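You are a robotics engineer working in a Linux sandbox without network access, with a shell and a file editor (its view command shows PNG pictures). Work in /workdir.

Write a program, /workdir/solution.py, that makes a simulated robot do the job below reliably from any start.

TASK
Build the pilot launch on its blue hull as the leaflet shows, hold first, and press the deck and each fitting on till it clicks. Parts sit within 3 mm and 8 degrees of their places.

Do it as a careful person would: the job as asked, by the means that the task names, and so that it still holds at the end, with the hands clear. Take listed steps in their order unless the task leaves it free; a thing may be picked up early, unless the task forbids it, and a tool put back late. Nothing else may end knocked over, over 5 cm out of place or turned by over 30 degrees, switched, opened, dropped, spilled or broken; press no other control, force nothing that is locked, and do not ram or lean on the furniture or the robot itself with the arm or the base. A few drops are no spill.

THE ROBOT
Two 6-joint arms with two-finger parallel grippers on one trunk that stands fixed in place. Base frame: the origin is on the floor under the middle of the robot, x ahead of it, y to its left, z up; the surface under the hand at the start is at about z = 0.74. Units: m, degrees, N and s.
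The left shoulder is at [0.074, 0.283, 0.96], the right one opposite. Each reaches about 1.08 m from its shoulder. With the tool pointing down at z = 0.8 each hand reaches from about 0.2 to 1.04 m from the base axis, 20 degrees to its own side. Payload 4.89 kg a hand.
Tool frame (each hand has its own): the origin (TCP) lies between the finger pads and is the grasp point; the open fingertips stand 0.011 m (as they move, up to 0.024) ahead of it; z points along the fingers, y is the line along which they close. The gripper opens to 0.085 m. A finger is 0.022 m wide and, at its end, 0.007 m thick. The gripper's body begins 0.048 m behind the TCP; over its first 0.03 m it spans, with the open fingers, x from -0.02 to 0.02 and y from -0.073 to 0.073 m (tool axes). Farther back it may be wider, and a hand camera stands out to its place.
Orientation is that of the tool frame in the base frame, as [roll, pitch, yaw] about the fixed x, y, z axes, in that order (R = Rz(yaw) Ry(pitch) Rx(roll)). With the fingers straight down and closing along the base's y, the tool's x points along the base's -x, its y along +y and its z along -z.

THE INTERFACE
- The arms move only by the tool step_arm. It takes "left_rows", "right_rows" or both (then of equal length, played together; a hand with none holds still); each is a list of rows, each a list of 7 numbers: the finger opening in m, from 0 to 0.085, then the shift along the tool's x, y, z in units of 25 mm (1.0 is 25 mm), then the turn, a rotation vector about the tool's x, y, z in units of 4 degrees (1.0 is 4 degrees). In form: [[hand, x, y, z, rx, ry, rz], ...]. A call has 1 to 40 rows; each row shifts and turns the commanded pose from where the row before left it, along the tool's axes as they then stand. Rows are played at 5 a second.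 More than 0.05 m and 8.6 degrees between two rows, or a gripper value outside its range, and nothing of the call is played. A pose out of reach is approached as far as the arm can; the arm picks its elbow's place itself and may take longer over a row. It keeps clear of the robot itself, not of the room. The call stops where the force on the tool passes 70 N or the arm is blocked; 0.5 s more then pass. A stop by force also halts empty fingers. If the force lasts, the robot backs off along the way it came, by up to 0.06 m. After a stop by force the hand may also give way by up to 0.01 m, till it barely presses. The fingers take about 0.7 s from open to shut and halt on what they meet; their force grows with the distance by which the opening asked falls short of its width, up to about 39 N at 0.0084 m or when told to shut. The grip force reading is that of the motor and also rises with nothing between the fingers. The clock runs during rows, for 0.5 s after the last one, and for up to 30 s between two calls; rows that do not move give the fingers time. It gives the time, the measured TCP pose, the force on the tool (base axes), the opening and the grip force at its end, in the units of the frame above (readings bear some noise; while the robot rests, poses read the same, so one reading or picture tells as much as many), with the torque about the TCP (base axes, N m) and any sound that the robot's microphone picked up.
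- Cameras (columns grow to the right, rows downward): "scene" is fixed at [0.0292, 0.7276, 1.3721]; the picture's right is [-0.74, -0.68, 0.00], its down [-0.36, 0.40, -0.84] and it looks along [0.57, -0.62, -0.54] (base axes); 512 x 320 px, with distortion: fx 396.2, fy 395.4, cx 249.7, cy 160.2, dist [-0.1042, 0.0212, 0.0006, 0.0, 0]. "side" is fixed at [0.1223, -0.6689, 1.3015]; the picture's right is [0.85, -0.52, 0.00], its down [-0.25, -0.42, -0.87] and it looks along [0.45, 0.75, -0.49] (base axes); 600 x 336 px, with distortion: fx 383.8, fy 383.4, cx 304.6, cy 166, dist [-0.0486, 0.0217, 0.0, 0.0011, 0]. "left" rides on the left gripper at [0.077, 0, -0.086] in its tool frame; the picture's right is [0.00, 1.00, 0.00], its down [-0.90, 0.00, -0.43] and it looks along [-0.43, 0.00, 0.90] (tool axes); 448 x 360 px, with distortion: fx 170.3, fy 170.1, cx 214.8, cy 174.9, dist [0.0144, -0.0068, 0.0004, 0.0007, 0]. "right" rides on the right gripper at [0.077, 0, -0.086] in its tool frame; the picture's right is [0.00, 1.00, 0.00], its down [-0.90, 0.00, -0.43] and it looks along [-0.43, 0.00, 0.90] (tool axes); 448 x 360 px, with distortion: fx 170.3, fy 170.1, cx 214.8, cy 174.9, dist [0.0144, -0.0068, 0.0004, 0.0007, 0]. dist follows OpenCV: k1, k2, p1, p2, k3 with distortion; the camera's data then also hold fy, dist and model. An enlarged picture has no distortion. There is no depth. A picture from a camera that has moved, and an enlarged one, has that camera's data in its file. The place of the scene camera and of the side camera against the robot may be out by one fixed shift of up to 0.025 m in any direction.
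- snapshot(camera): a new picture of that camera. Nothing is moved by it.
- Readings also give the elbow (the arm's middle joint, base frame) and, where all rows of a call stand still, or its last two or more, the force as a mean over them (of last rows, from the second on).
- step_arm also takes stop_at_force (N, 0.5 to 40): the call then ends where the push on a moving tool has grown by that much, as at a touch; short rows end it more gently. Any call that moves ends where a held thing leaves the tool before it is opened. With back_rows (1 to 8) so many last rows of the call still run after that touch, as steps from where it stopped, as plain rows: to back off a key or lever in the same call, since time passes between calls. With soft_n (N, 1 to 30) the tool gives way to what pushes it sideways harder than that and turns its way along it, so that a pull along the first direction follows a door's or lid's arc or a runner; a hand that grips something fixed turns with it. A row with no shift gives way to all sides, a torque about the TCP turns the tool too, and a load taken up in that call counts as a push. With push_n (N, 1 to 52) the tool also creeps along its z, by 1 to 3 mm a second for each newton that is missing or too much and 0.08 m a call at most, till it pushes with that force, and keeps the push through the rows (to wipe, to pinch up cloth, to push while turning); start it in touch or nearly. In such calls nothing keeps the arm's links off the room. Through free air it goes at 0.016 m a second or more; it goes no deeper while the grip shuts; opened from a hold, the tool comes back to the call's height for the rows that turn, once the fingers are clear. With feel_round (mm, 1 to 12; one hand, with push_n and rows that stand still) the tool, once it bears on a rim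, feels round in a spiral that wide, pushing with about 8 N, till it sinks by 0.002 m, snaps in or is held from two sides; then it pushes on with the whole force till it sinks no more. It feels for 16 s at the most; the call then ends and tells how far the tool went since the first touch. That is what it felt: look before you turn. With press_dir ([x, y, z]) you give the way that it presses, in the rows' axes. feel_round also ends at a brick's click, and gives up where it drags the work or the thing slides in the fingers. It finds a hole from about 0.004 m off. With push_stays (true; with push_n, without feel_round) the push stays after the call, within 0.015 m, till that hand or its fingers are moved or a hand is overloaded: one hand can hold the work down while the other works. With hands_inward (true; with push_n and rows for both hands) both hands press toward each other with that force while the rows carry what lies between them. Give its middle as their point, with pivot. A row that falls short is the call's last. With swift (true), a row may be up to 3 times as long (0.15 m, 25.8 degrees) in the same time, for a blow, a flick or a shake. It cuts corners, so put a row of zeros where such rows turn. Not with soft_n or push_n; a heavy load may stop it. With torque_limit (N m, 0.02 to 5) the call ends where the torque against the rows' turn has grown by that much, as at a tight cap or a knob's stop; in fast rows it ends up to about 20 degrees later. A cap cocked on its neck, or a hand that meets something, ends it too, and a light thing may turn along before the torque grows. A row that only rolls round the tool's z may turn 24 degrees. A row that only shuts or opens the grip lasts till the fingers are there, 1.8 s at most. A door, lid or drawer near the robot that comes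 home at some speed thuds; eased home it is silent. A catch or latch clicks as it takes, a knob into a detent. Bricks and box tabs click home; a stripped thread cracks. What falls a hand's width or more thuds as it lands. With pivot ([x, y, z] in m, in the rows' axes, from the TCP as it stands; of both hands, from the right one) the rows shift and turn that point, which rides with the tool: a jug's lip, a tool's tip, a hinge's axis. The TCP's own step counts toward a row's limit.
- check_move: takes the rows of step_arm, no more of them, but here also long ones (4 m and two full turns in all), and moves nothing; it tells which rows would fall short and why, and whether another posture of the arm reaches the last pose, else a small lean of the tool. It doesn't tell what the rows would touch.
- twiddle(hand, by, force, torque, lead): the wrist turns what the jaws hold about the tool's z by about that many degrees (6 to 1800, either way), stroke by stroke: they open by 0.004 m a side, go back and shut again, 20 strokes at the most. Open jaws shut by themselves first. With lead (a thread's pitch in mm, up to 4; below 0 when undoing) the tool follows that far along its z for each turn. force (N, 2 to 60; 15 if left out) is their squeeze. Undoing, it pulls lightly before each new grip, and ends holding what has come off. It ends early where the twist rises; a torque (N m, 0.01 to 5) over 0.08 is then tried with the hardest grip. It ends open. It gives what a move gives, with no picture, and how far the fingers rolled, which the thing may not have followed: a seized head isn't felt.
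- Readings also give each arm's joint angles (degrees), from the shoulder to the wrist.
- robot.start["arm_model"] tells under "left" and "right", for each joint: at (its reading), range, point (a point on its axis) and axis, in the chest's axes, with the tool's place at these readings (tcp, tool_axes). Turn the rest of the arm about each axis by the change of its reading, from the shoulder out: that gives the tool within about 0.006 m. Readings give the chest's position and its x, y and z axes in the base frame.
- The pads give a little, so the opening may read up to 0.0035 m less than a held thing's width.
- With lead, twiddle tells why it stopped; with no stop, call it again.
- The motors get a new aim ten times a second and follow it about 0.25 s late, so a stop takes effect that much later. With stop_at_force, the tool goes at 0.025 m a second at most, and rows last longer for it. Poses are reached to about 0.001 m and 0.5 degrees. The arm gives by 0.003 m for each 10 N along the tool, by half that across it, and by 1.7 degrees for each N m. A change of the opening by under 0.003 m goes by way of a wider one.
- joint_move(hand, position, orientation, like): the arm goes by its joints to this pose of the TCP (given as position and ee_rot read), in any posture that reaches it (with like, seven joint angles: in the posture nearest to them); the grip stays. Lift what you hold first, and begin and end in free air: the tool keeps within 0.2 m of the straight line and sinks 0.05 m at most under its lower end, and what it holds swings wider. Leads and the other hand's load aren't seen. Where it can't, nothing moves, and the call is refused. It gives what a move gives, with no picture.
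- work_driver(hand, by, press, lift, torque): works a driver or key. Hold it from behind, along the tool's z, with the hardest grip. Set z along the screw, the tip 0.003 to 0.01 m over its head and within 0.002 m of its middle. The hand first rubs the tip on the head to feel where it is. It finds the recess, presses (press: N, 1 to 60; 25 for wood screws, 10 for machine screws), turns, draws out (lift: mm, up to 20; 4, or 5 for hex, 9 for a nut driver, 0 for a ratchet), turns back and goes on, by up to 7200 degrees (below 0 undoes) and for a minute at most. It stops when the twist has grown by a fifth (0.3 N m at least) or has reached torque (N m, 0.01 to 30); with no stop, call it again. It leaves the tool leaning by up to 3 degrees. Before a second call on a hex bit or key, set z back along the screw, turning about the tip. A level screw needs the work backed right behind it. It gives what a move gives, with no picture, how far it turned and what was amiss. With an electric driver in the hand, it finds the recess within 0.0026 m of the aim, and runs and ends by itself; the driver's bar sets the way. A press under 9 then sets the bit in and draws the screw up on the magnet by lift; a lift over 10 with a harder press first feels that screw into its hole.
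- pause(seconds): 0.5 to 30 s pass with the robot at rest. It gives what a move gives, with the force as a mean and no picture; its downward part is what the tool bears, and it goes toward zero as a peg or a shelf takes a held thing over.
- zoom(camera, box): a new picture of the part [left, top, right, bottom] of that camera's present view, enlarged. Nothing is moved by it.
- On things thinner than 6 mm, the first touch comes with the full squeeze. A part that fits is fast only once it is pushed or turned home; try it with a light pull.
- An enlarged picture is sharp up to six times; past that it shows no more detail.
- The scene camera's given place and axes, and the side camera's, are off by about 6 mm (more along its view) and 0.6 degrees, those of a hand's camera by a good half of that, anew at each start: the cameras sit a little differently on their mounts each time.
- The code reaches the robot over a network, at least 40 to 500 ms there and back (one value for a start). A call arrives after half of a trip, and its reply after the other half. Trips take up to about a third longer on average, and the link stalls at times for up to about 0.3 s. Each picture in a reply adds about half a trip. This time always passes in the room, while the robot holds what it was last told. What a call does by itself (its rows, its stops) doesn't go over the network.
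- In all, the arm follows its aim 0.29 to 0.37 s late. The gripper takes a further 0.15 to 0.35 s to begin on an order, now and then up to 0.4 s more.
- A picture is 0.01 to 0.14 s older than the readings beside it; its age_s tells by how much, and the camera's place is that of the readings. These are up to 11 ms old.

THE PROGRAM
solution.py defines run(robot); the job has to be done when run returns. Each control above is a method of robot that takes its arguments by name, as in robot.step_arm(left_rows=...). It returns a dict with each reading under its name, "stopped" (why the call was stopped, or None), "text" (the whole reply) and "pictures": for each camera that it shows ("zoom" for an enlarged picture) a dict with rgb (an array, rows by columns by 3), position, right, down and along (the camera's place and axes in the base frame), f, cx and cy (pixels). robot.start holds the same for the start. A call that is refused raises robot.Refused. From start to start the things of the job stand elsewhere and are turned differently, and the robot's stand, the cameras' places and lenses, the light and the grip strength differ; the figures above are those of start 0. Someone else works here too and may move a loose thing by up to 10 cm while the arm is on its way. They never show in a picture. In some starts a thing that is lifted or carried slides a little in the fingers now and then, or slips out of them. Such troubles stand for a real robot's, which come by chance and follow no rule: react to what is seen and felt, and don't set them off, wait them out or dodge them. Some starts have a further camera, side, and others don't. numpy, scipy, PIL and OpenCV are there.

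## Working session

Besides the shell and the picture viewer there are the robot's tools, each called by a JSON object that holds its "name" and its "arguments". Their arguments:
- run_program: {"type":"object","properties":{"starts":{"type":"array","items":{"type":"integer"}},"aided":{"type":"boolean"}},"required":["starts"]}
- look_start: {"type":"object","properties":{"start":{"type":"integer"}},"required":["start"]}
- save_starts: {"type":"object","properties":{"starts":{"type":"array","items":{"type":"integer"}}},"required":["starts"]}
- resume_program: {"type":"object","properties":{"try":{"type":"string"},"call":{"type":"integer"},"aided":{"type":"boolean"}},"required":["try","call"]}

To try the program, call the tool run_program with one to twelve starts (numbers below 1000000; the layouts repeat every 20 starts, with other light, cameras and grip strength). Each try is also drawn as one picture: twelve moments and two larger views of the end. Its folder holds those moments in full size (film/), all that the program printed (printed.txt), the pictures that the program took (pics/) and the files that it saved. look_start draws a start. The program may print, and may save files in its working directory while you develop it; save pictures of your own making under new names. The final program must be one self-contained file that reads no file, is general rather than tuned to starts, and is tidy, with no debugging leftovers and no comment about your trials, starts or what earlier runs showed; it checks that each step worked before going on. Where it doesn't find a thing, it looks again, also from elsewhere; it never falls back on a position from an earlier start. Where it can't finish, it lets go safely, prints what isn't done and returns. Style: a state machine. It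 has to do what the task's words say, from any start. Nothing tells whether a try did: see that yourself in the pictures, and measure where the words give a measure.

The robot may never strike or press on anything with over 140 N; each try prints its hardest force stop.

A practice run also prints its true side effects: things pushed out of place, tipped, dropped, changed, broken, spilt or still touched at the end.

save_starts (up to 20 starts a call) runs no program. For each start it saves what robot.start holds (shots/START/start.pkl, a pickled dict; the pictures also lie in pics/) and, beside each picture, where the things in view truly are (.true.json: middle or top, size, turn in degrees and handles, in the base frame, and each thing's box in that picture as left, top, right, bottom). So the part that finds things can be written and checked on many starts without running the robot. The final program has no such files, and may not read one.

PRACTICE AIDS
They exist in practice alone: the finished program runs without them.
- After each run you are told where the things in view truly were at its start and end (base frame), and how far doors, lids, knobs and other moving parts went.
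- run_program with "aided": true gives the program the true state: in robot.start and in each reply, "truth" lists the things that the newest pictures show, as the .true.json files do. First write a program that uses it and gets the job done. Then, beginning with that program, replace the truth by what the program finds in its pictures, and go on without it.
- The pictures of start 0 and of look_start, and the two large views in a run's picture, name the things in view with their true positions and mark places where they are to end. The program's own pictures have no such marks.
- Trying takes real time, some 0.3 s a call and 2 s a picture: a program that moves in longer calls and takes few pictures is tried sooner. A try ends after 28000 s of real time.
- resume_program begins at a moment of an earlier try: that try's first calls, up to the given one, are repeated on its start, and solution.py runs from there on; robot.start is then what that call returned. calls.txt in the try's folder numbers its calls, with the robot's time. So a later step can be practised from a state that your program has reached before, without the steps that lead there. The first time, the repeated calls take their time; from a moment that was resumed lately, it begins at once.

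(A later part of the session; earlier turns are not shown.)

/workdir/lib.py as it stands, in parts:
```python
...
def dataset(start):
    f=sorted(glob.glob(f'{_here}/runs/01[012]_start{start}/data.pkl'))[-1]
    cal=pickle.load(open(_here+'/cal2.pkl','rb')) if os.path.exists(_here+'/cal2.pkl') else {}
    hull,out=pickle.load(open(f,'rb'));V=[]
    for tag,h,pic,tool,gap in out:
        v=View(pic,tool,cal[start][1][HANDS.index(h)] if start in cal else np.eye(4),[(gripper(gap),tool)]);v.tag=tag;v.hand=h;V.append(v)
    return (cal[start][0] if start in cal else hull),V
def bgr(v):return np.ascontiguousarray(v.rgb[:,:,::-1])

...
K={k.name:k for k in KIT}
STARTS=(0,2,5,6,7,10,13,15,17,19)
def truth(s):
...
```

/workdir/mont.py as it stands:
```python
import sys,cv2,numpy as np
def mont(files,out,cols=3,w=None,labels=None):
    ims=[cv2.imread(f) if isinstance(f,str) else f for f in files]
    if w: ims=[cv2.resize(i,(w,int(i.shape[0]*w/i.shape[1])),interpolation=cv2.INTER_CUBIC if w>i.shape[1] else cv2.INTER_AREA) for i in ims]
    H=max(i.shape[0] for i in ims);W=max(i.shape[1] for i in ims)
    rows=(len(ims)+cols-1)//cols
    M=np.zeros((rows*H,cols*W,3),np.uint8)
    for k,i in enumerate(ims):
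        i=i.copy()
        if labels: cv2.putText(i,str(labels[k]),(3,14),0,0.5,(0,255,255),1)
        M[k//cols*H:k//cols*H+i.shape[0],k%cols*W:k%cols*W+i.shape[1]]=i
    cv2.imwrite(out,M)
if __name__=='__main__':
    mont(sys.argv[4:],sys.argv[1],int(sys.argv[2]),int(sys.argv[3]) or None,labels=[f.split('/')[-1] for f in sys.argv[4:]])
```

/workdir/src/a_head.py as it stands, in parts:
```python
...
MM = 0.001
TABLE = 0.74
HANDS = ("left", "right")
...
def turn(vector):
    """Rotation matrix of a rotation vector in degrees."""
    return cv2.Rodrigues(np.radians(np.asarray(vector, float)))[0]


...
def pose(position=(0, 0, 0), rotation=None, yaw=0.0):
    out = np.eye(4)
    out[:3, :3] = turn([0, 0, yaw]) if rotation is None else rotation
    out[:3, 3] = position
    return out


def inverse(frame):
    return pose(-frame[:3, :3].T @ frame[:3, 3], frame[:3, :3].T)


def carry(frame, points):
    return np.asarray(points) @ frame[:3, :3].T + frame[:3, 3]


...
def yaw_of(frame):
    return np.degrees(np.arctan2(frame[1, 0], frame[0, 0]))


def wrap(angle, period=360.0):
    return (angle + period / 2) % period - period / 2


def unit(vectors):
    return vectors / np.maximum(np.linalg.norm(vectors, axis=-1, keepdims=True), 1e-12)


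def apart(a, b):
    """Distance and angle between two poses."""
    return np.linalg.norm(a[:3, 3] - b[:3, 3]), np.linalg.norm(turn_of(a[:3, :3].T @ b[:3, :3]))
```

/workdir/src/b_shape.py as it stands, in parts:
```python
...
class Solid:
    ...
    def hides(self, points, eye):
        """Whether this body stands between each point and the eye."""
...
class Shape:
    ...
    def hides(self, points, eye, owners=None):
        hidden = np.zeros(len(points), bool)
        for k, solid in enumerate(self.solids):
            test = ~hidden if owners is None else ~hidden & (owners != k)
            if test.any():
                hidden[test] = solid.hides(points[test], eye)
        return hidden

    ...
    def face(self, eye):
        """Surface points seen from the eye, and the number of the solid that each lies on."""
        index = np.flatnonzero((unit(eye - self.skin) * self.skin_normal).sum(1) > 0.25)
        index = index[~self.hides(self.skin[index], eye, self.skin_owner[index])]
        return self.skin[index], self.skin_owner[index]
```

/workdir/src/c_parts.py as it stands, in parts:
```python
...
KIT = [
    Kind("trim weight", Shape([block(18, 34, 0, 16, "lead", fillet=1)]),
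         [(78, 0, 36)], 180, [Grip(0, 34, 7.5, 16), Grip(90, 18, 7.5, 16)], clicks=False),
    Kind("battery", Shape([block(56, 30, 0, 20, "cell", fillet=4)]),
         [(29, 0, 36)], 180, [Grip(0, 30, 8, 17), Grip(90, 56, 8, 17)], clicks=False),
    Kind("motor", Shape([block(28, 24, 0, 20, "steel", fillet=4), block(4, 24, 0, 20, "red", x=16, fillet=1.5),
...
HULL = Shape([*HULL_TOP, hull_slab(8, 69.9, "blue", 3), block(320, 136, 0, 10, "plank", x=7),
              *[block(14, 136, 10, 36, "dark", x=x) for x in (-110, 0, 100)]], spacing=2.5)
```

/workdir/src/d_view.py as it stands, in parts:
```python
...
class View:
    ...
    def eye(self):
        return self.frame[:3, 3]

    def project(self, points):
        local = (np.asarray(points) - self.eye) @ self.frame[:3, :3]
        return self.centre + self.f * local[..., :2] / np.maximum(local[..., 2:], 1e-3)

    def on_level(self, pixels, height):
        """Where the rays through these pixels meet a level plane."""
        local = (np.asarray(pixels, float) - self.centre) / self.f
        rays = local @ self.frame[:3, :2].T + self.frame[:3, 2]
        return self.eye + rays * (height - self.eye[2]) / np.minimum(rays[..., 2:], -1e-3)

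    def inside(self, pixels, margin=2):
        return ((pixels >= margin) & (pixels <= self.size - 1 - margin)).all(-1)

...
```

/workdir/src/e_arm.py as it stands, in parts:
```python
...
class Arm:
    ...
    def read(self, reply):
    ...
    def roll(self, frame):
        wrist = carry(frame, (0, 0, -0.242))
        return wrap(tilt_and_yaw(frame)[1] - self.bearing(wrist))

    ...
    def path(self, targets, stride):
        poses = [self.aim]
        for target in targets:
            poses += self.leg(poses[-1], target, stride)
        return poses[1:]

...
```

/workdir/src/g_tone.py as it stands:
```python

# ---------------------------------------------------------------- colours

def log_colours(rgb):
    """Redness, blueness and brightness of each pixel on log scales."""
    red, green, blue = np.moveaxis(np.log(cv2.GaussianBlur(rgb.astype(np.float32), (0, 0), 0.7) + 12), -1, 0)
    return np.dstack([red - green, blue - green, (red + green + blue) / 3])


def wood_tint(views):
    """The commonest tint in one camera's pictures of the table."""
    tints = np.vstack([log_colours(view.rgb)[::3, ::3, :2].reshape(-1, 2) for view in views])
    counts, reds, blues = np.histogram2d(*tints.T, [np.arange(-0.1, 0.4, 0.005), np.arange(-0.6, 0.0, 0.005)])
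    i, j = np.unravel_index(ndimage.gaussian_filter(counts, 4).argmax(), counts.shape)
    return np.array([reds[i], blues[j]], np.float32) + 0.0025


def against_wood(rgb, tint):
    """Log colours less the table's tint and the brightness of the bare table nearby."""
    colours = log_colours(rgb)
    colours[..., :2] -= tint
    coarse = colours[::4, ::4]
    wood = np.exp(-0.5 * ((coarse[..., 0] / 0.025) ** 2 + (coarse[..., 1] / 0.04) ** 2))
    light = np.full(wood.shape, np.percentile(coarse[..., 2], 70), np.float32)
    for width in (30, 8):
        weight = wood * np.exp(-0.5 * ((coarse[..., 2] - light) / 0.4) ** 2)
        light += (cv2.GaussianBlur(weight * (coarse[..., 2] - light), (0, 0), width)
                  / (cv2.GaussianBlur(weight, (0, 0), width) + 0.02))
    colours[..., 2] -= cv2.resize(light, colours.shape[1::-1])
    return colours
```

View /workdir/pics/a.png

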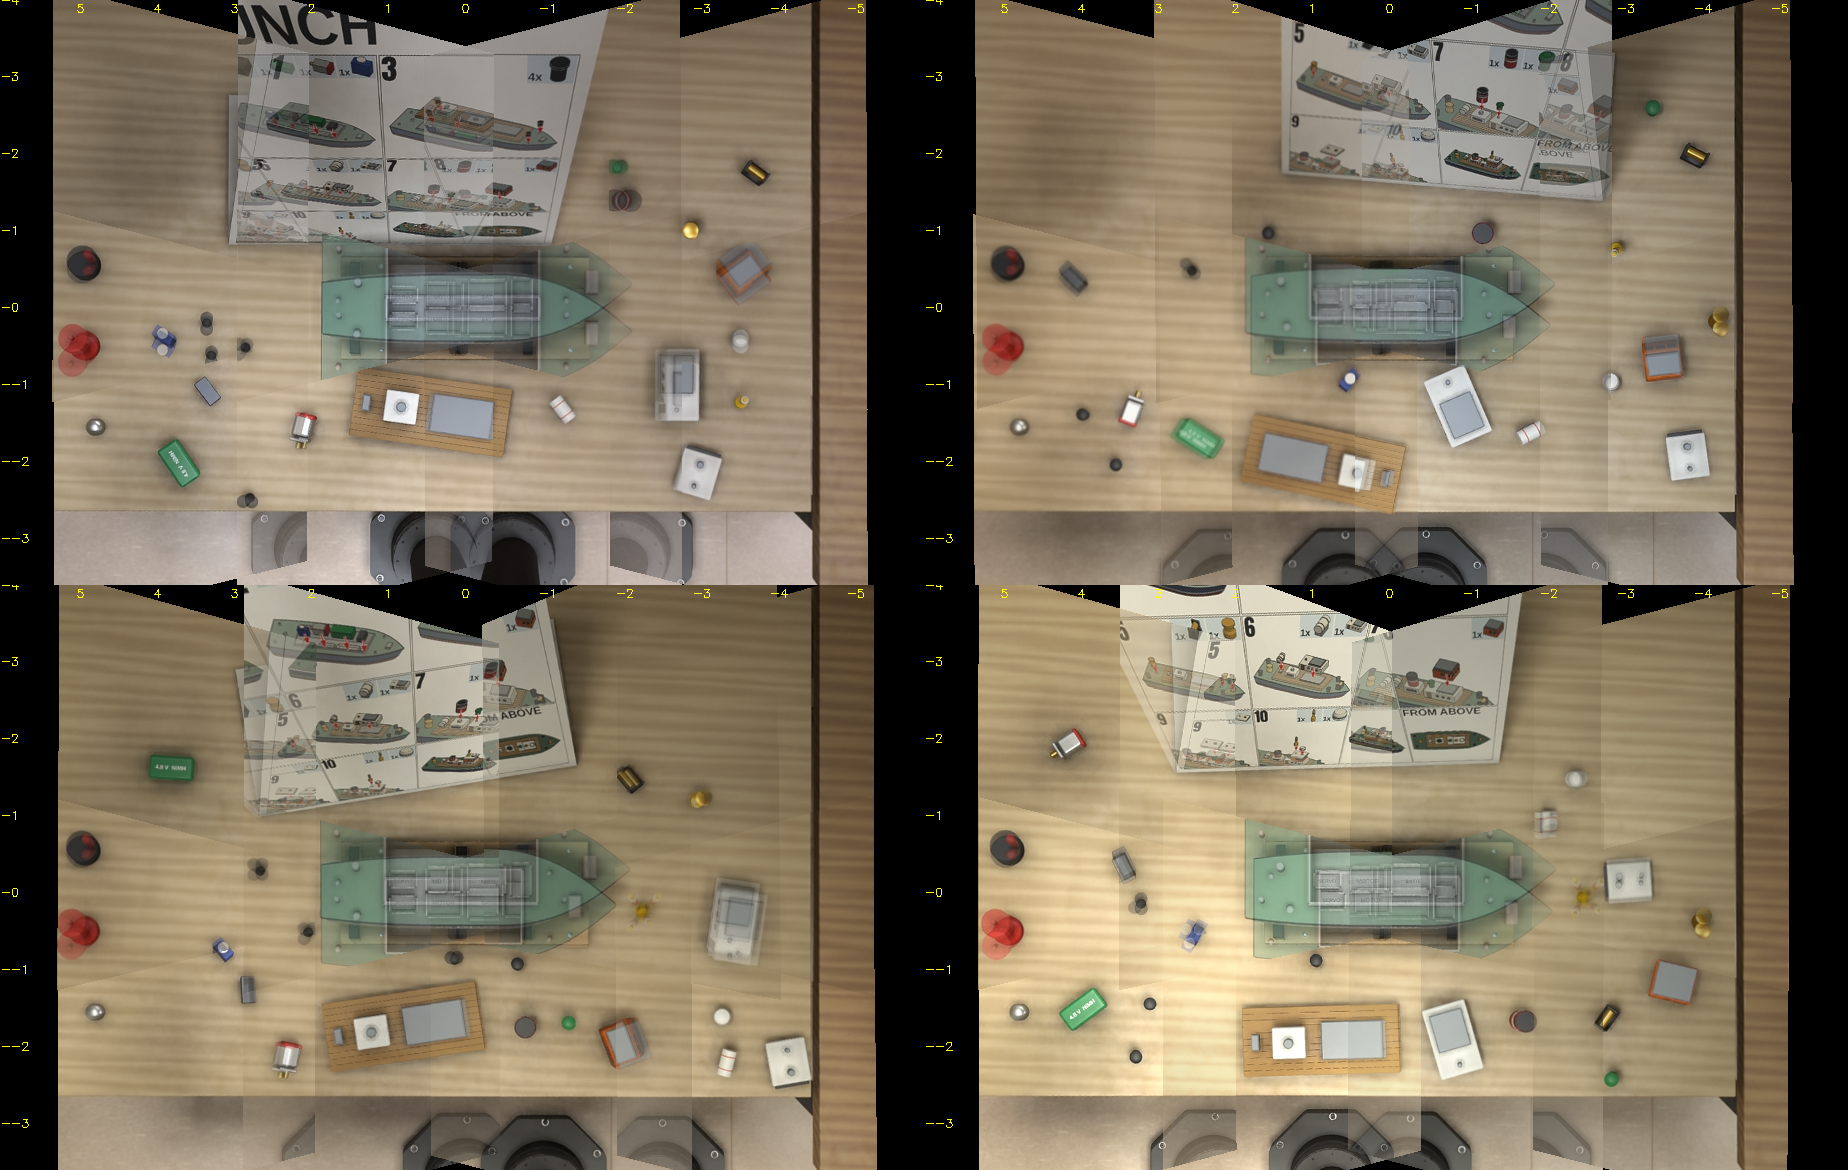

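View /workdir/pics/b.png

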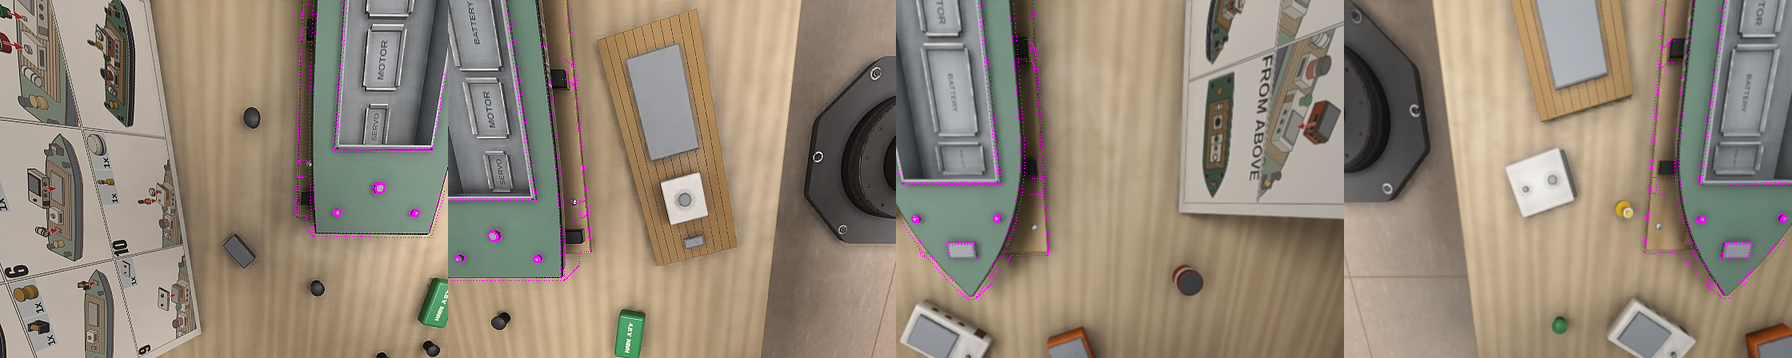

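```bash
cd /workdir; sed -i 's/for x in (-110, 0, 100)/for x in (-137, 0, 95)/' src/c_parts.py
python3 - <<'E'
s=open('src/g_tone.py').read()
head='''

# ---------------------------------------------------------------- colours

# Each tone: its tolerance in tint, and a chain of (redness, blueness, brightness) against the bare table.
TONES = {
    "wood": (0.03, [(0, 0, 0.05), (0, 0, -0.1), (0.015, -0.02, -0.45)]),
    "plank": (0.03, [(0.07, -0.1, -0.1), (0.11, -0.19, -0.2), (0.1, -0.15, -0.55)]),
    "dark": (0.045, [(-0.04, 0.07, -1.8), (-0.08, 0.15, -1.0), (-0.11, 0.22, -0.75), (-0.11, 0.22, -0.25)]),
    "glass": (0.08, [(-0.08, 0.15, -0.3), (0.05, 0.05, -0.8), (0.0, 0.05, -1.5)]),
    "lead": (0.04, [(-0.05, 0.1, -1.2), (-0.11, 0.21, -0.6), (-0.13, 0.25, -0.05)]),
    "grey": (0.04, [(-0.1, 0.19, -0.5), (-0.13, 0.23, 0.1)]),
    "white": (0.045, [(-0.05, 0.1, -0.35), (-0.1, 0.17, 0.25), (-0.1, 0.17, 0.6)]),
    "steel": (0.05, [(-0.04, 0.07, -0.9), (-0.1, 0.17, -0.2), (-0.12, 0.2, 0.6)]),
    "red": (0.1, [(0.2, 0.15, 0.0), (0.45, 0.08, -0.5), (0.95, 0.02, -0.8), (0.6, 0.0, -1.1)]),
    "orange": (0.07, [(0.2, 0.15, 0.05), (0.5, -0.1, -0.3), (0.85, -0.7, -0.6), (0.65, -0.35, -0.8)]),
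    "brass": (0.06, [(-0.02, -0.15, 0.45), (0.1, -0.5, 0.1), (0.15, -0.55, -0.4), (0.26, -0.85, -0.8),
                     (0.1, -0.3, -0.85)]),
    "yellow": (0.07, [(0.02, -0.25, 0.2), (0.1, -0.7, -0.2), (0.2, -1.2, -0.6), (0.15, -0.7, -0.7)]),
    "green": (0.09, [(-0.25, 0.1, 0.25), (-0.5, -0.06, -0.15), (-0.9, -0.28, -0.55), (-0.45, -0.15, -0.95)]),
    "blue": (0.09, [(-0.14, 0.42, -0.15), (-0.3, 0.72, -0.3), (-0.2, 0.6, -1.0), (-0.1, 0.35, -0.9)]),
}
TONE_NUMBER = {name: number for number, name in enumerate(TONES)}
PALETTE_LOW, PALETTE_STEP, PALETTE_SIZE = np.array([-1.1, -1.4, -2.0]), np.array([0.02, 0.025, 0.1]), (112, 96, 28)


def tone_table():
    """How well each colour of the palette passes for each tone, from 0 to 255."""
    palette = (np.indices(PALETTE_SIZE).reshape(3, -1).T * PALETTE_STEP + PALETTE_LOW).astype(np.float32)
    table = []
    for tolerance, chain in TONES.values():
        scale = np.array([tolerance, tolerance, 0.12], np.float32)
        colours, links = palette / scale, np.array(chain, np.float32) / scale
        nearest = np.inf
        for a, b in zip(links, links[1:]):
            share = ((colours - a) @ (b - a) / ((b - a) @ (b - a))).clip(0, 1)
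            miss = colours - a - share[:, None] * (b - a)
            nearest = np.minimum(nearest, np.einsum("nk,nk->n", miss, miss))
        table.append((255 / (1 + (nearest / 4) ** 2)).astype(np.uint8))
    return np.array(table)


TONE_TABLE = tone_table()

'''
s=head+s[s.index('\ndef log_colours'):]
s+='''

def palette_numbers(rgb, tint):
    steps = np.round((against_wood(rgb, tint) - PALETTE_LOW) / PALETTE_STEP).astype(np.int32)
    return np.ravel_multi_index(tuple(np.moveaxis(steps, -1, 0)), PALETTE_SIZE, mode="clip").astype(np.int32)
'''
open('src/g_tone.py','w').write(s)
E
sed -i 's/"cell"/"green"/' src/c_parts.py
cat > src/h_find.py <<'E'


# ---------------------------------------------------------------- finding parts

@dataclass(eq=False)
class Thing:
    """A part where it was last seen, and how much it looked like its kind."""
    kind: Kind
    frame: np.ndarray
    likeness: float = 1.0

    @property
    def middle(self):
        return carry(self.frame, self.kind.shape.middle)


@lru_cache(maxsize=4000)
def template(shape, direction):
    """Points of the shape and of a ring round it as seen from this direction, with their tones and weights."""
    direction = unit(np.array(direction, float))
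    index = shape.face(shape.middle + 0.3 * direction)
    tones = shape.skin_owner[index]
    tones = np.array([TONE_NUMBER[solid.tone] for solid in shape.solids])[tones]
    chosen, weights = [], []
    for tone in np.unique(tones):
        members = index[tones == tone]
        members = members[np.linspace(0, len(members) - 1, min(len(members), 45)).astype(int)]
        facing = shape.skin_normal[members] @ direction
        chosen.append(members)
        weights.append(facing * (np.sum(tones == tone) * facing.mean()) ** 0.6 / facing.sum())
    chosen, weights = np.concatenate(chosen), np.concatenate(weights)
    axes = np.linalg.svd(direction[None])[2][1:]
    flat = (shape.corners - shape.middle) @ axes.T
    border = flat[ConvexHull(flat).vertices]
    border = np.vstack([border, border[:1]])
    run = np.concatenate([[0], np.cumsum(np.linalg.norm(np.diff(border, axis=0), axis=1))])
    ring = np.column_stack([np.interp(np.linspace(0, run[-1], 36, endpoint=False), run, b) for b in border.T])
    ring += 3.5 * MM * unit(np.roll(ring, -1, 0) - np.roll(ring, 1, 0)) @ np.array([[0, -1.0], [1.0, 0]])
    points = np.vstack([shape.skin[chosen], shape.middle + ring @ axes]).astype(np.float32)
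    tones = [TONE_NUMBER[shape.solids[owner].tone] for owner in shape.skin_owner[chosen]] + [0] * len(ring)
    return points, np.array(tones, np.uint8), (weights / weights.sum()).astype(np.float32)


class Colours:
    """The tones in one view, and which of its pixels are screened by things known."""

    def __init__(self, view, tint):
        self.view = view
        self.numbers = palette_numbers(view.rgb, tint)
        screened = np.zeros(self.numbers.shape, np.uint8)
        for shape, frame in view.screens:
            for solid in shape.solids:
                corners = carry(frame, solid.corners)
                if ((corners - view.eye) @ view.frame[:3, 2]).min() > 0.01:
                    cv2.fillConvexPoly(screened, cv2.convexHull(view.project(corners).astype(np.int32)), 1)
        self.open = screened == 0
        self.open[[0, -1]] = self.open[:, [0, -1]] = False

    def tone(self, name):
        return TONE_TABLE[TONE_NUMBER[name]][self.numbers] / np.float32(255)

    def likeness(self, shape, rotation, places, ring_weight=1.0):
        """How much the picture looks like the shape, so turned, with its middle at each of these places."""
        view = self.view
        direction = unit(view.eye - places.mean(0)) @ rotation
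        points, tones, weights = template(shape, tuple(np.round(direction * 9).astype(int).tolist()))
        axes = view.frame[:3, :3]
        local = (((places - view.eye) @ axes).astype(np.float32)[:, None]
                 + ((points - shape.middle) @ (rotation.T @ axes)).astype(np.float32))
        scale = np.float32(view.f) / np.maximum(local[..., 2], np.float32(0.01))
        columns = (local[..., 0] * scale + np.float32(view.centre[0] + 0.5)).astype(int).clip(0, view.size[0] - 1)
        rows = (local[..., 1] * scale + np.float32(view.centre[1] + 0.5)).astype(int).clip(0, view.size[1] - 1)
        shown = self.open[rows, columns]
        match = TONE_TABLE[tones, self.numbers[rows, columns]] * shown / np.float32(255)
        count = len(weights)
        seen = shown[:, :count] @ weights
        body = match[:, :count] @ weights / np.maximum(seen, 0.75)
        ring = (match[:, count:].sum(1) + 2) / (shown[:, count:].sum(1) + 4)
        return body * ring ** ring_weight

    def blots(self, kind, level, most):
        """Pixels round which there is a blot of this kind's size and tones."""
        view, shape = self.view, kind.shape
        middle = view.on_level(view.size / 2, level)
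        per_metre = view.f / ((middle - view.eye) @ view.frame[:3, 2])
        width = 0.3 * np.sqrt(np.prod((shape.high - shape.low)[:2])) * per_metre
        step = max(1, int(width / 2.5))
        numbers = self.numbers[::step, ::step]
        own = np.max([TONE_TABLE[TONE_NUMBER[tone]][numbers] for tone in {s.tone for s in shape.solids}], 0)
        own = own * self.open[::step, ::step] / np.float32(255)
        blot = cv2.GaussianBlur(own, (0, 0), width / step) - cv2.GaussianBlur(own, (0, 0), 2 * width / step)
        rows, columns = np.nonzero((blot == ndimage.maximum_filter(blot, 5)) & (blot > 0.12))
        order = np.argsort(-blot[rows, columns])[:most]
        return np.column_stack([columns, rows])[order] * step

    def best_pose(self, kind, rest, place):
        """The pose near this place of the middle, resting as given, that looks most like the picture."""
        shape = kind.shape
        size = (shape.high - shape.low)[:2].min()
        upright = rest[2, 2] > 0.9
        period = kind.period if upright else 360
        yaws = np.arange(0, period, 10 if shape.radius > 0.06 else 15) if period else [0]
        step, swing = max(size / 8, 2.5 * MM), 6
        for half in (3, 2, 1, 1):
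            grid = np.indices((2 * half + 1, 2 * half + 1, 1)).reshape(3, -1).T - (half, half, 0)
            places = place + step * grid
            scores = np.array([self.likeness(shape, turn([0, 0, yaw]) @ rest, places) for yaw in yaws])
            i, j = np.unravel_index(scores.argmax(), scores.shape)
            yaw, place, step = yaws[i], places[j], step / 2
            if scores[i, j] < 0.2:
                break
            yaws, swing = (yaw + np.array([0, -swing, swing]) if period else [0]), swing / 2
        rotation = turn([0, 0, yaw]) @ rest
        return Thing(kind, pose(place - rotation @ shape.middle, rotation), float(scores[i, j]))

    def candidates(self, kind, floor, rests=(np.eye(3),)):
        found = []
        for rest in rests:
            level = floor - ((kind.shape.corners - kind.shape.middle) @ rest[2]).min()
            for pixel in self.blots(kind, level, 3 + len(kind.seats)):
                found.append(self.best_pose(kind, rest, self.view.on_level(pixel, level)))
        return found


def overlap(a, b):
    """Whether the middle of one thing lies within the other."""
    for one, other in ((a, b), (b, a)):
        shape = one.kind.shape
        local = carry(inverse(one.frame), other.middle) - shape.middle
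        if (np.abs(local) < (shape.high - shape.low) / 2 + 4 * MM)[:2].all() and abs(local[2]) < 0.04:
            return True
    return False


def sort_out(candidates, wanted, least=0.3):
    """The likeliest things that don't overlap, no more of each kind than is wanted."""
    wanted, chosen = list(wanted), []
    for thing in sorted(candidates, key=lambda thing: -thing.likeness * thing.kind.shape.radius ** 0.1):
        if thing.likeness > least and thing.kind in wanted and not any(overlap(thing, other) for other in chosen):
            wanted.remove(thing.kind)
            chosen.append(thing)
    return chosen
E
python3 - <<'E'
s=open('/workdir/src/b_shape.py').read()
s=s.replace('''"""Surface points seen from the eye, and the number of the solid that each lies on."""''','''"""Numbers of the surface points seen from the eye."""''').replace('''        index = index[~self.hides(self.skin[index], eye, self.skin_owner[index])]
        return self.skin[index], self.skin_owner[index]''','''        return index[~self.hides(self.skin[index], eye, self.skin_owner[index])]''')
open('/workdir/src/b_shape.py','w').write(s)
E
cat > rec.py <<'E'
import time;t0=time.time()
from lib import *
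print('import',time.time()-t0)
tag=sys.argv[1];extra={};stat={}
for s in STARTS:
    hull,V=dataset(s);t0=time.time()
    tint={h:wood_tint([v for v in V if v.hand==h and v.tag=='wide']) for h in HANDS}
    cands=[]
    for v in V:
        if v.tag!=tag:continue
        v.screens.append((HULL,hull));C=Colours(v,tint[v.hand])
        for k in KIT:cands+=C.candidates(k,TABLE)
    got=sort_out(cands,[k for k in KIT for _ in k.seats]);T=truth(s);o=[]
    extra[s]=[(g.kind.name,g.frame) for g in got if g.kind.name in('roof','mast','radar dome')]
    for g in got:
        m=[F for k,F in T if k is g.kind]
        rival=max([(c.likeness,c.kind.name) for c in cands if c.kind is not g.kind and overlap(c,g) and c.kind.shape.radius>.5*g.kind.shape.radius]+[(0,'')])
        other=max([c.likeness for c in cands if c.kind is g.kind and not any(overlap(c,x) for x in got)]+[0])
        e=y=0
        if m:
            F=min(m,key=lambda F:apart(F,g.frame)[0]);e=apart(F,g.frame)[0]*1e3;y=wrap(yaw_of(F)-yaw_of(g.frame),g.kind.period or 1e-6)
            if e>4 or abs(y)>8:o.append('%s e%.0f y%.0f l%.2f'%(g.kind.name,e,y,g.likeness))
        if rival[0]>g.likeness-.08:o.append('%s %.2f rival %s %.2f'%(g.kind.name,g.likeness,rival[1],rival[0]))
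        stat.setdefault(g.kind.name,[]).append((g.likeness,rival[0],other,e,abs(y)))
    print(s,len(got),'%.1fs'%(time.time()-t0),o)
for n,r in stat.items():r=np.array(r);print('%-12s'%n,len(r),'like min %.2f mean %.2f rival max %.2f other max %.2f err %.1f yaw %.1f'%(r[:,0].min(),r[:,0].mean(),r[:,1].max(),r[:,2].max(),np.median(r[:,3]),np.median(r[:,4])))
pickle.dump(extra,open('extra.pkl','wb'))
E
python3 rec.py wide
```

```text
import 0.9064934253692627
0 17 3.3s ['life raft 0.67 rival motor 0.61', 'wheelhouse e0 y177 l0.60', 'wheelhouse 0.60 rival roof 0.53']
2 18 2.5s ['wheelhouse e1 y180 l0.63']
5 18 2.2s ['servo e1 y-11 l0.77', 'life raft e0 y-10 l0.65', 'wheelhouse 0.58 rival cabin 0.52', 'winch 0.51 rival bollard 0.52']
6 19 2.4s ['life raft 0.69 rival radar dome 0.61', 'deck e81 y-180 l0.51', 'smoke stack e606 y-0 l0.33', 'smoke stack 0.33 rival trim weight 0.43']
7 19 2.0s ['wheelhouse e1 y-179 l0.66']
10 18 2.1s ['wheelhouse e0 y-178 l0.61', 'motor 0.48 rival roof 0.45']
13 18 2.4s ['wheelhouse 0.63 rival roof 0.57', 'deck e81 y-179 l0.45']
15 18 2.2s ['wheelhouse 0.63 rival roof 0.56', 'smoke stack 0.54 rival trim weight 0.47']
17 18 2.2s ['wheelhouse e1 y179 l0.69', 'life raft 0.68 rival radar dome 0.66', 'winch 0.52 rival bollard 0.46']
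19 18 2.0s ['wheelhouse e2 y178 l0.65', 'servo e420 y9 l0.43', 'servo 0.43 rival radar dome 0.65']
roof         10 like min 0.74 mean 0.82 rival max 0.57 other max 0.54 err 0.0 yaw 0.0
radar dome   10 like min 0.80 mean 0.89 rival max 0.65 other max 0.71 err 0.0 yaw 0.0
battery      10 like min 0.76 mean 0.84 rival max 0.00 other max 0.27 err 1.6 yaw 2.0
cabin        10 like min 0.65 mean 0.79 rival max 0.57 other max 0.43 err 1.3 yaw 1.2
trim weight  10 like min 0.65 mean 0.78 rival max 0.61 other max 0.57 err 1.6 yaw 1.5
servo        10 like min 0.43 mean 0.77 rival max 0.65 other max 0.42 err 1.0 yaw 2.2
bollard      40 like min 0.58 mean 0.74 rival max 0.51 other max 0.44 err 1.0 yaw 0.0
vent         10 like min 0.68 mean 0.74 rival max 0.31 other max 0.26 err 1.2 yaw 0.0
life raft    10 like min 0.65 mean 0.68 rival max 0.66 other max 0.53 err 1.0 yaw 3.5
towing post  10 like min 0.59 mean 0.70 rival max 0.45 other max 0.28 err 1.1 yaw 0.0
wheelhouse   10 like min 0.58 mean 0.64 rival max 0.57 other max 0.27 err 0.7 yaw 177.5
motor        10 like min 0.48 mean 0.64 rival max 0.52 other max 0.52 err 1.2 yaw 3.0
smoke stack  10 like min 0.33 mean 0.56 rival max 0.52 other max 0.34 err 1.4 yaw 0.0
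winch        10 like min 0.48 mean 0.54 rival max 0.52 other max 0.41 err 1.4 yaw 2.2
mast         4 like min 0.52 mean 0.57 rival max 0.24 other max 0.23 err 0.0 yaw 0.0
deck         7 like min 0.45 mean 0.70 rival max 0.00 other max 0.24 err 1.2 yaw 1.0
```

```bash
cd /workdir; cat > /tmp/v.py <<'E'
import sys;sys.path.insert(0,'/workdir')
from lib import *
ims=[];lab=[];Y=[]
masts={19:(.075,-.29),6:(-.025,-.23),17:(-.005,-.25),15:(-.125,-.35),13:(-.095,-.13)}
for s in (6,19,17,15,13):
    hull,V=dataset(s);tint={h:wood_tint([v for v in V if v.hand==h and v.tag=='wide']) for h in HANDS}
    items=[(K['mast'],pose(hull[:3,3]+(*masts[s],0)))]+[(k,F) for k,F in truth(s) if (s,k.name) in((6,'smoke stack'),(19,'servo'),(15,'smoke stack'),(17,'winch'),(17,'life raft'))]
    for k,F in items:
        m=carry(F,k.shape.middle)
        for v in V:
            if v.tag=='wide' and v.inside(v.project(m),10):
                v.screens.append((HULL,hull));C=Colours(v,tint[v.hand]);t=C.best_pose(k,np.eye(3),m)
                p=v.project(m);im=cv2.getRectSubPix(bgr(v),(64,64),tuple(map(float,p)));tm=np.max([C.tone(so.tone) for so in k.shape.solids],0)
                t2=cv2.getRectSubPix(np.dstack([C.tone('wood')*.6,tm,1.-C.open]).astype(np.float32),(64,64),tuple(map(float,p)))
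                ims.append(np.hstack([im,(t2*255).astype(np.uint8)]));B=C.blots(k,m[2],4)
                lab.append('%d %s %.2f blot %s'%(s,k.name,t.likeness,np.linalg.norm(B-p,axis=1).min().round() if len(B) else None))
                if k.name=='mast':
                    c=against_wood(v.rgb,tint[v.hand])[int(p[1])-20:int(p[1])+20,int(p[0])-20:int(p[0])+20].reshape(-1,3);c=c[c[:,1]<-.3]
                    if len(c):c=c[np.argsort(c[:,1])];print(s,[x.mean(0).round(2) for x in np.array_split(c,4)])
mont(ims,'pics/a.png',5,384,labels=lab)
E
python3 /tmp/v.py
```

```text
6 [array([ 0.09, -1.  , -0.47], dtype=float32), array([ 0.09, -0.84, -0.54], dtype=float32), array([ 0.11, -0.6 , -0.45], dtype=float32), array([ 0.09, -0.39, -0.37], dtype=float32)]
6 [array([ 0.1 , -1.26, -0.43], dtype=float32), array([ 0.1 , -1.  , -0.37], dtype=float32), array([ 0.13, -0.66, -0.32], dtype=float32), array([ 0.13, -0.41, -0.27], dtype=float32)]
6 [array([ 0.1 , -1.18, -0.38], dtype=float32), array([ 0.1 , -1.02, -0.43], dtype=float32), array([ 0.11, -0.75, -0.32], dtype=float32), array([ 0.2 , -0.43, -0.33], dtype=float32)]
6 [array([ 0.12, -1.1 , -0.68], dtype=float32), array([ 0.1 , -0.97, -0.59], dtype=float32), array([ 0.09, -0.79, -0.42], dtype=float32), array([ 0.1 , -0.48, -0.35], dtype=float32)]
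19 [array([ 0.11, -1.01, -0.5 ], dtype=float32), array([ 0.1 , -0.77, -0.45], dtype=float32), array([ 0.09, -0.58, -0.31], dtype=float32), array([ 0.08, -0.39, -0.34], dtype=float32)]
17 [array([ 0.1 , -1.18, -0.52], dtype=float32), array([ 0.09, -0.95, -0.47], dtype=float32), array([ 0.12, -0.67, -0.44], dtype=float32), array([ 0.11, -0.42, -0.38], dtype=float32)]
17 [array([ 0.11, -1.27, -0.46], dtype=float32), array([ 0.1 , -1.02, -0.39], dtype=float32), array([ 0.15, -0.69, -0.35], dtype=float32), array([ 0.12, -0.43, -0.3 ], dtype=float32)]
17 [array([ 0.1 , -1.28, -0.42], dtype=float32), array([ 0.1 , -1.1 , -0.43], dtype=float32), array([ 0.11, -0.81, -0.34], dtype=float32), array([ 0.21, -0.47, -0.37], dtype=float32)]
17 [array([ 0.1 , -1.05, -0.62], dtype=float32), array([ 0.1 , -0.94, -0.61], dtype=float32), array([ 0.1 , -0.76, -0.5 ], dtype=float32), array([ 0.17, -0.45, -0.44], dtype=float32)]
15 [array([ 0.09, -1.1 , -0.35], dtype=float32), array([ 0.09, -0.81, -0.32], dtype=float32), array([ 0.08, -0.56, -0.26], dtype=float32), array([ 0.06, -0.38, -0.19], dtype=float32)]
13 [array([ 0.09, -1.22, -0.32], dtype=float32), array([ 0.1 , -0.91, -0.3 ], dtype=float32), array([ 0.08, -0.6 , -0.23], dtype=float32), array([ 0.06, -0.38, -0.16], dtype=float32)]
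```

View /workdir/pics/a.png

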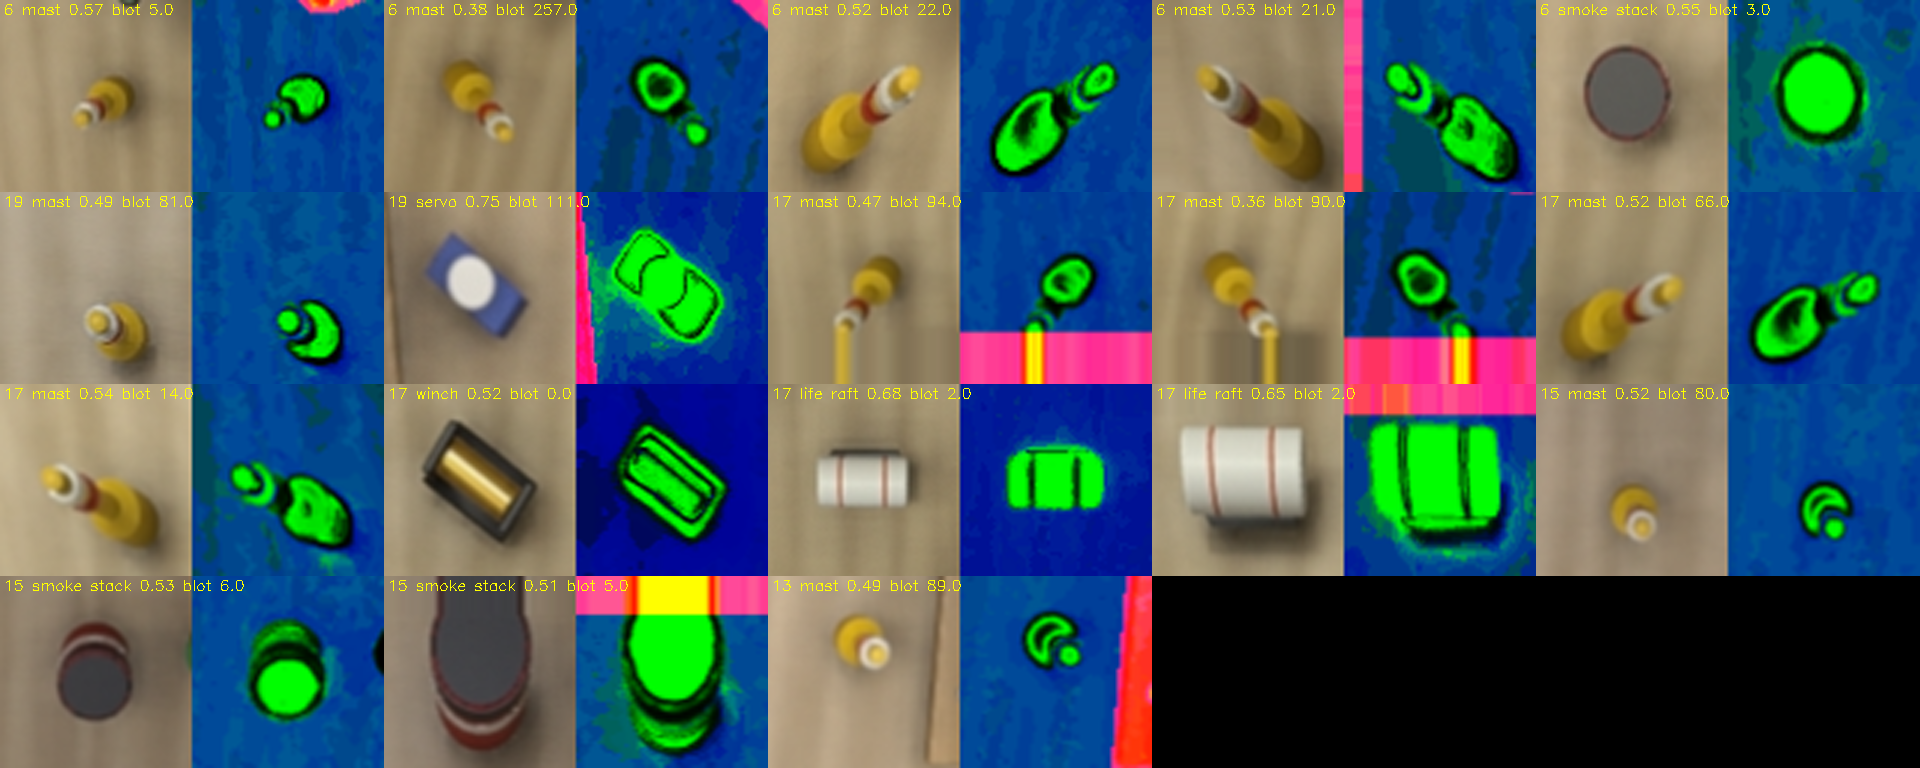

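```bash
cd /workdir; python3 - <<'E'
s=open('src/g_tone.py').read()
s=s.replace('"yellow": (0.07, [(0.02, -0.25, 0.2), (0.1, -0.7, -0.2), (0.2, -1.2, -0.6), (0.15, -0.7, -0.7)])','"yellow": (0.08, [(0.05, -0.35, 0.0), (0.1, -0.8, -0.25), (0.1, -1.3, -0.4), (0.12, -0.8, -0.65)])')
s=s.replace('"white": (0.045, [(-0.05, 0.1, -0.35),','"white": (0.04, [(-0.06, 0.12, -0.35),')
s=s.replace('"steel": (0.05, [(-0.04, 0.07, -0.9),','"steel": (0.045, [(-0.04, 0.07, -0.9),')
s=s.replace('"wood": (0.03, [(0, 0, 0.05), (0, 0, -0.1), (0.015, -0.02, -0.45)])','"wood": (0.035, [(0, 0, 0.05), (0, 0, -0.1), (0.01, 0, -0.5)])')
s=s.replace('"red": (0.1, [(0.2, 0.15, 0.0), (0.45, 0.08, -0.5), (0.95, 0.02, -0.8), (0.6, 0.0, -1.1)])','"red": (0.1, [(0.25, 0.15, 0.0), (0.5, 0.08, -0.5), (0.95, 0.02, -0.8), (0.25, 0.08, -0.9)])')
open('src/g_tone.py','w').write(s)
s=open('src/h_find.py').read()
a=s.index('    def blots');b=s.index('    def best_pose')
s=s[:a]+'''    def blots(self, shape, rest, level, most):
        """Pixels round which there is a blot with the shape's size and share of tones."""
        view = self.view
        per_metre = view.f / ((view.on_level(view.size / 2, level) - view.eye) @ view.frame[:3, 2])
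        width = 0.3 * breadth(shape, rest) * per_metre
        step = max(1, int(width / 2.5))
        numbers, shown = self.numbers[::step, ::step], self.open[::step, ::step]
        _, tones, weights = template(shape, tuple(np.round(rest[2] * 9).astype(int).tolist()))
        shares = np.bincount(tones[:len(weights)], weights)
        maps = {tone: TONE_TABLE[tone][numbers] * shown / np.float32(255) for tone in np.flatnonzero(shares)}
        near = [cv2.GaussianBlur(image, (0, 0), width / step) for image in maps.values()]
        blot = sum(shares[tone] * np.tanh(image / shares[tone]) for tone, image in zip(maps, near))
        blot -= 0.6 * cv2.GaussianBlur(np.max(list(maps.values()), 0), (0, 0), 2.5 * width / step)
        rows, columns = np.nonzero((blot == ndimage.maximum_filter(blot, 5)) & (blot > 0.14))
        return np.column_stack([columns, rows])[np.argsort(-blot[rows, columns])[:most]] * step

'''+s[b:]
s=s.replace("""        size = (shape.high - shape.low)[:2].min()
""","").replace("max(size / 8, 2.5 * MM)","max(breadth(shape, rest) / 8, shape.radius / 8, 2.5 * MM)").replace("self.blots(kind, level, 3 + len(kind.seats))","self.blots(kind.shape, rest, level, 3 + len(kind.seats))")
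s=s.replace('''class Colours:''','''def breadth(shape, rotation):
    return np.sqrt(np.prod(np.ptp(shape.corners @ rotation[:2].T, axis=0)))


class Colours:''').replace("** 0.6 / facing.sum()","** 0.75 / facing.sum()")
open('src/h_find.py','w').write(s)
E
python3 rec.py wide;python3 rec.py tile
```

```text
import 0.6522612571716309
0 19 3.0s ['wheelhouse e1 y178 l0.69']
2 18 2.2s ['wheelhouse e1 y178 l0.70', 'winch e697 y-72 l0.47', 'winch 0.47 rival trim weight 0.55']
5 19 2.0s ['servo e1 y12 l0.81', 'winch 0.51 rival bollard 0.54']
6 19 2.2s ['wheelhouse e1 y176 l0.74']
7 19 1.8s ['wheelhouse e1 y-179 l0.70']
10 19 1.9s ['wheelhouse e1 y-180 l0.68']
13 19 2.0s ['wheelhouse e1 y180 l0.67']
15 19 2.0s ['wheelhouse e1 y178 l0.70']
17 19 2.0s ['wheelhouse e2 y179 l0.73', 'winch 0.55 rival bollard 0.50']
19 19 1.9s ['wheelhouse e0 y-176 l0.69']
deck         9 like min 0.76 mean 0.82 rival max 0.00 other max 0.20 err 1.7 yaw 0.5
roof         10 like min 0.73 mean 0.84 rival max 0.56 other max 0.55 err 0.0 yaw 0.0
cabin        10 like min 0.75 mean 0.85 rival max 0.59 other max 0.48 err 0.8 yaw 0.5
battery      10 like min 0.83 mean 0.87 rival max 0.00 other max 0.29 err 1.6 yaw 1.8
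radar dome   10 like min 0.84 mean 0.90 rival max 0.63 other max 0.71 err 0.0 yaw 0.0
servo        10 like min 0.74 mean 0.82 rival max 0.43 other max 0.41 err 0.8 yaw 2.5
trim weight  10 like min 0.73 mean 0.83 rival max 0.63 other max 0.58 err 1.1 yaw 1.2
wheelhouse   10 like min 0.65 mean 0.69 rival max 0.59 other max 0.27 err 1.0 yaw 178.5
bollard      40 like min 0.65 mean 0.76 rival max 0.52 other max 0.45 err 1.0 yaw 0.0
life raft    10 like min 0.67 mean 0.71 rival max 0.66 other max 0.51 err 1.1 yaw 2.5
vent         10 like min 0.70 mean 0.76 rival max 0.35 other max 0.30 err 1.3 yaw 0.0
towing post  10 like min 0.59 mean 0.72 rival max 0.44 other max 0.26 err 1.2 yaw 0.0
motor        10 like min 0.58 mean 0.68 rival max 0.52 other max 0.55 err 1.2 yaw 2.2
smoke stack  10 like min 0.59 mean 0.62 rival max 0.54 other max 0.37 err 1.9 yaw 0.0
winch        10 like min 0.47 mean 0.55 rival max 0.55 other max 0.46 err 1.7 yaw 3.0
mast         10 like min 0.47 mean 0.59 rival max 0.28 other max 0.15 err 0.0 yaw 0.0
import 0.642298698425293
0 19 5.3s []
2 19 4.3s ['wheelhouse e0 y176 l0.71']
5 19 4.4s ['motor 0.67 rival life raft 0.62', 'wheelhouse e0 y178 l0.64']
6 19 4.6s ['life raft e2 y9 l0.76']
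7 19 3.7s ['wheelhouse e1 y180 l0.71', 'wheelhouse 0.71 rival roof 0.65']
10 19 3.9s ['wheelhouse e1 y176 l0.68']
13 19 4.1s []
15 19 4.9s ['wheelhouse e1 y178 l0.72', 'wheelhouse 0.72 rival roof 0.64']
17 19 4.6s ['servo e2 y14 l0.75', 'life raft 0.74 rival radar dome 0.68']
19 19 4.4s []
deck         10 like min 0.69 mean 0.77 rival max 0.00 other max 0.21 err 2.0 yaw 0.5
roof         10 like min 0.82 mean 0.88 rival max 0.75 other max 0.68 err 0.0 yaw 0.0
battery      10 like min 0.84 mean 0.89 rival max 0.11 other max 0.33 err 2.0 yaw 1.2
cabin        10 like min 0.79 mean 0.85 rival max 0.75 other max 0.48 err 1.2 yaw 1.5
radar dome   10 like min 0.82 mean 0.89 rival max 0.68 other max 0.69 err 0.0 yaw 0.0
servo        10 like min 0.75 mean 0.86 rival max 0.46 other max 0.42 err 0.8 yaw 3.2
trim weight  10 like min 0.74 mean 0.83 rival max 0.64 other max 0.70 err 1.1 yaw 2.5
vent         10 like min 0.76 mean 0.83 rival max 0.37 other max 0.32 err 0.8 yaw 0.0
bollard      40 like min 0.74 mean 0.84 rival max 0.56 other max 0.46 err 0.7 yaw 0.0
life raft    10 like min 0.70 mean 0.75 rival max 0.68 other max 0.61 err 1.0 yaw 2.0
wheelhouse   10 like min 0.64 mean 0.71 rival max 0.65 other max 0.29 err 0.8 yaw 89.0
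smoke stack  10 like min 0.65 mean 0.70 rival max 0.59 other max 0.45 err 1.8 yaw 0.0
towing post  10 like min 0.65 mean 0.72 rival max 0.52 other max 0.15 err 1.4 yaw 0.0
motor        10 like min 0.55 mean 0.68 rival max 0.62 other max 0.52 err 0.9 yaw 1.8
mast         10 like min 0.61 mean 0.70 rival max 0.20 other max 0.16 err 0.0 yaw 0.0
winch        10 like min 0.62 mean 0.68 rival max 0.48 other max 0.58 err 1.0 yaw 2.8
```

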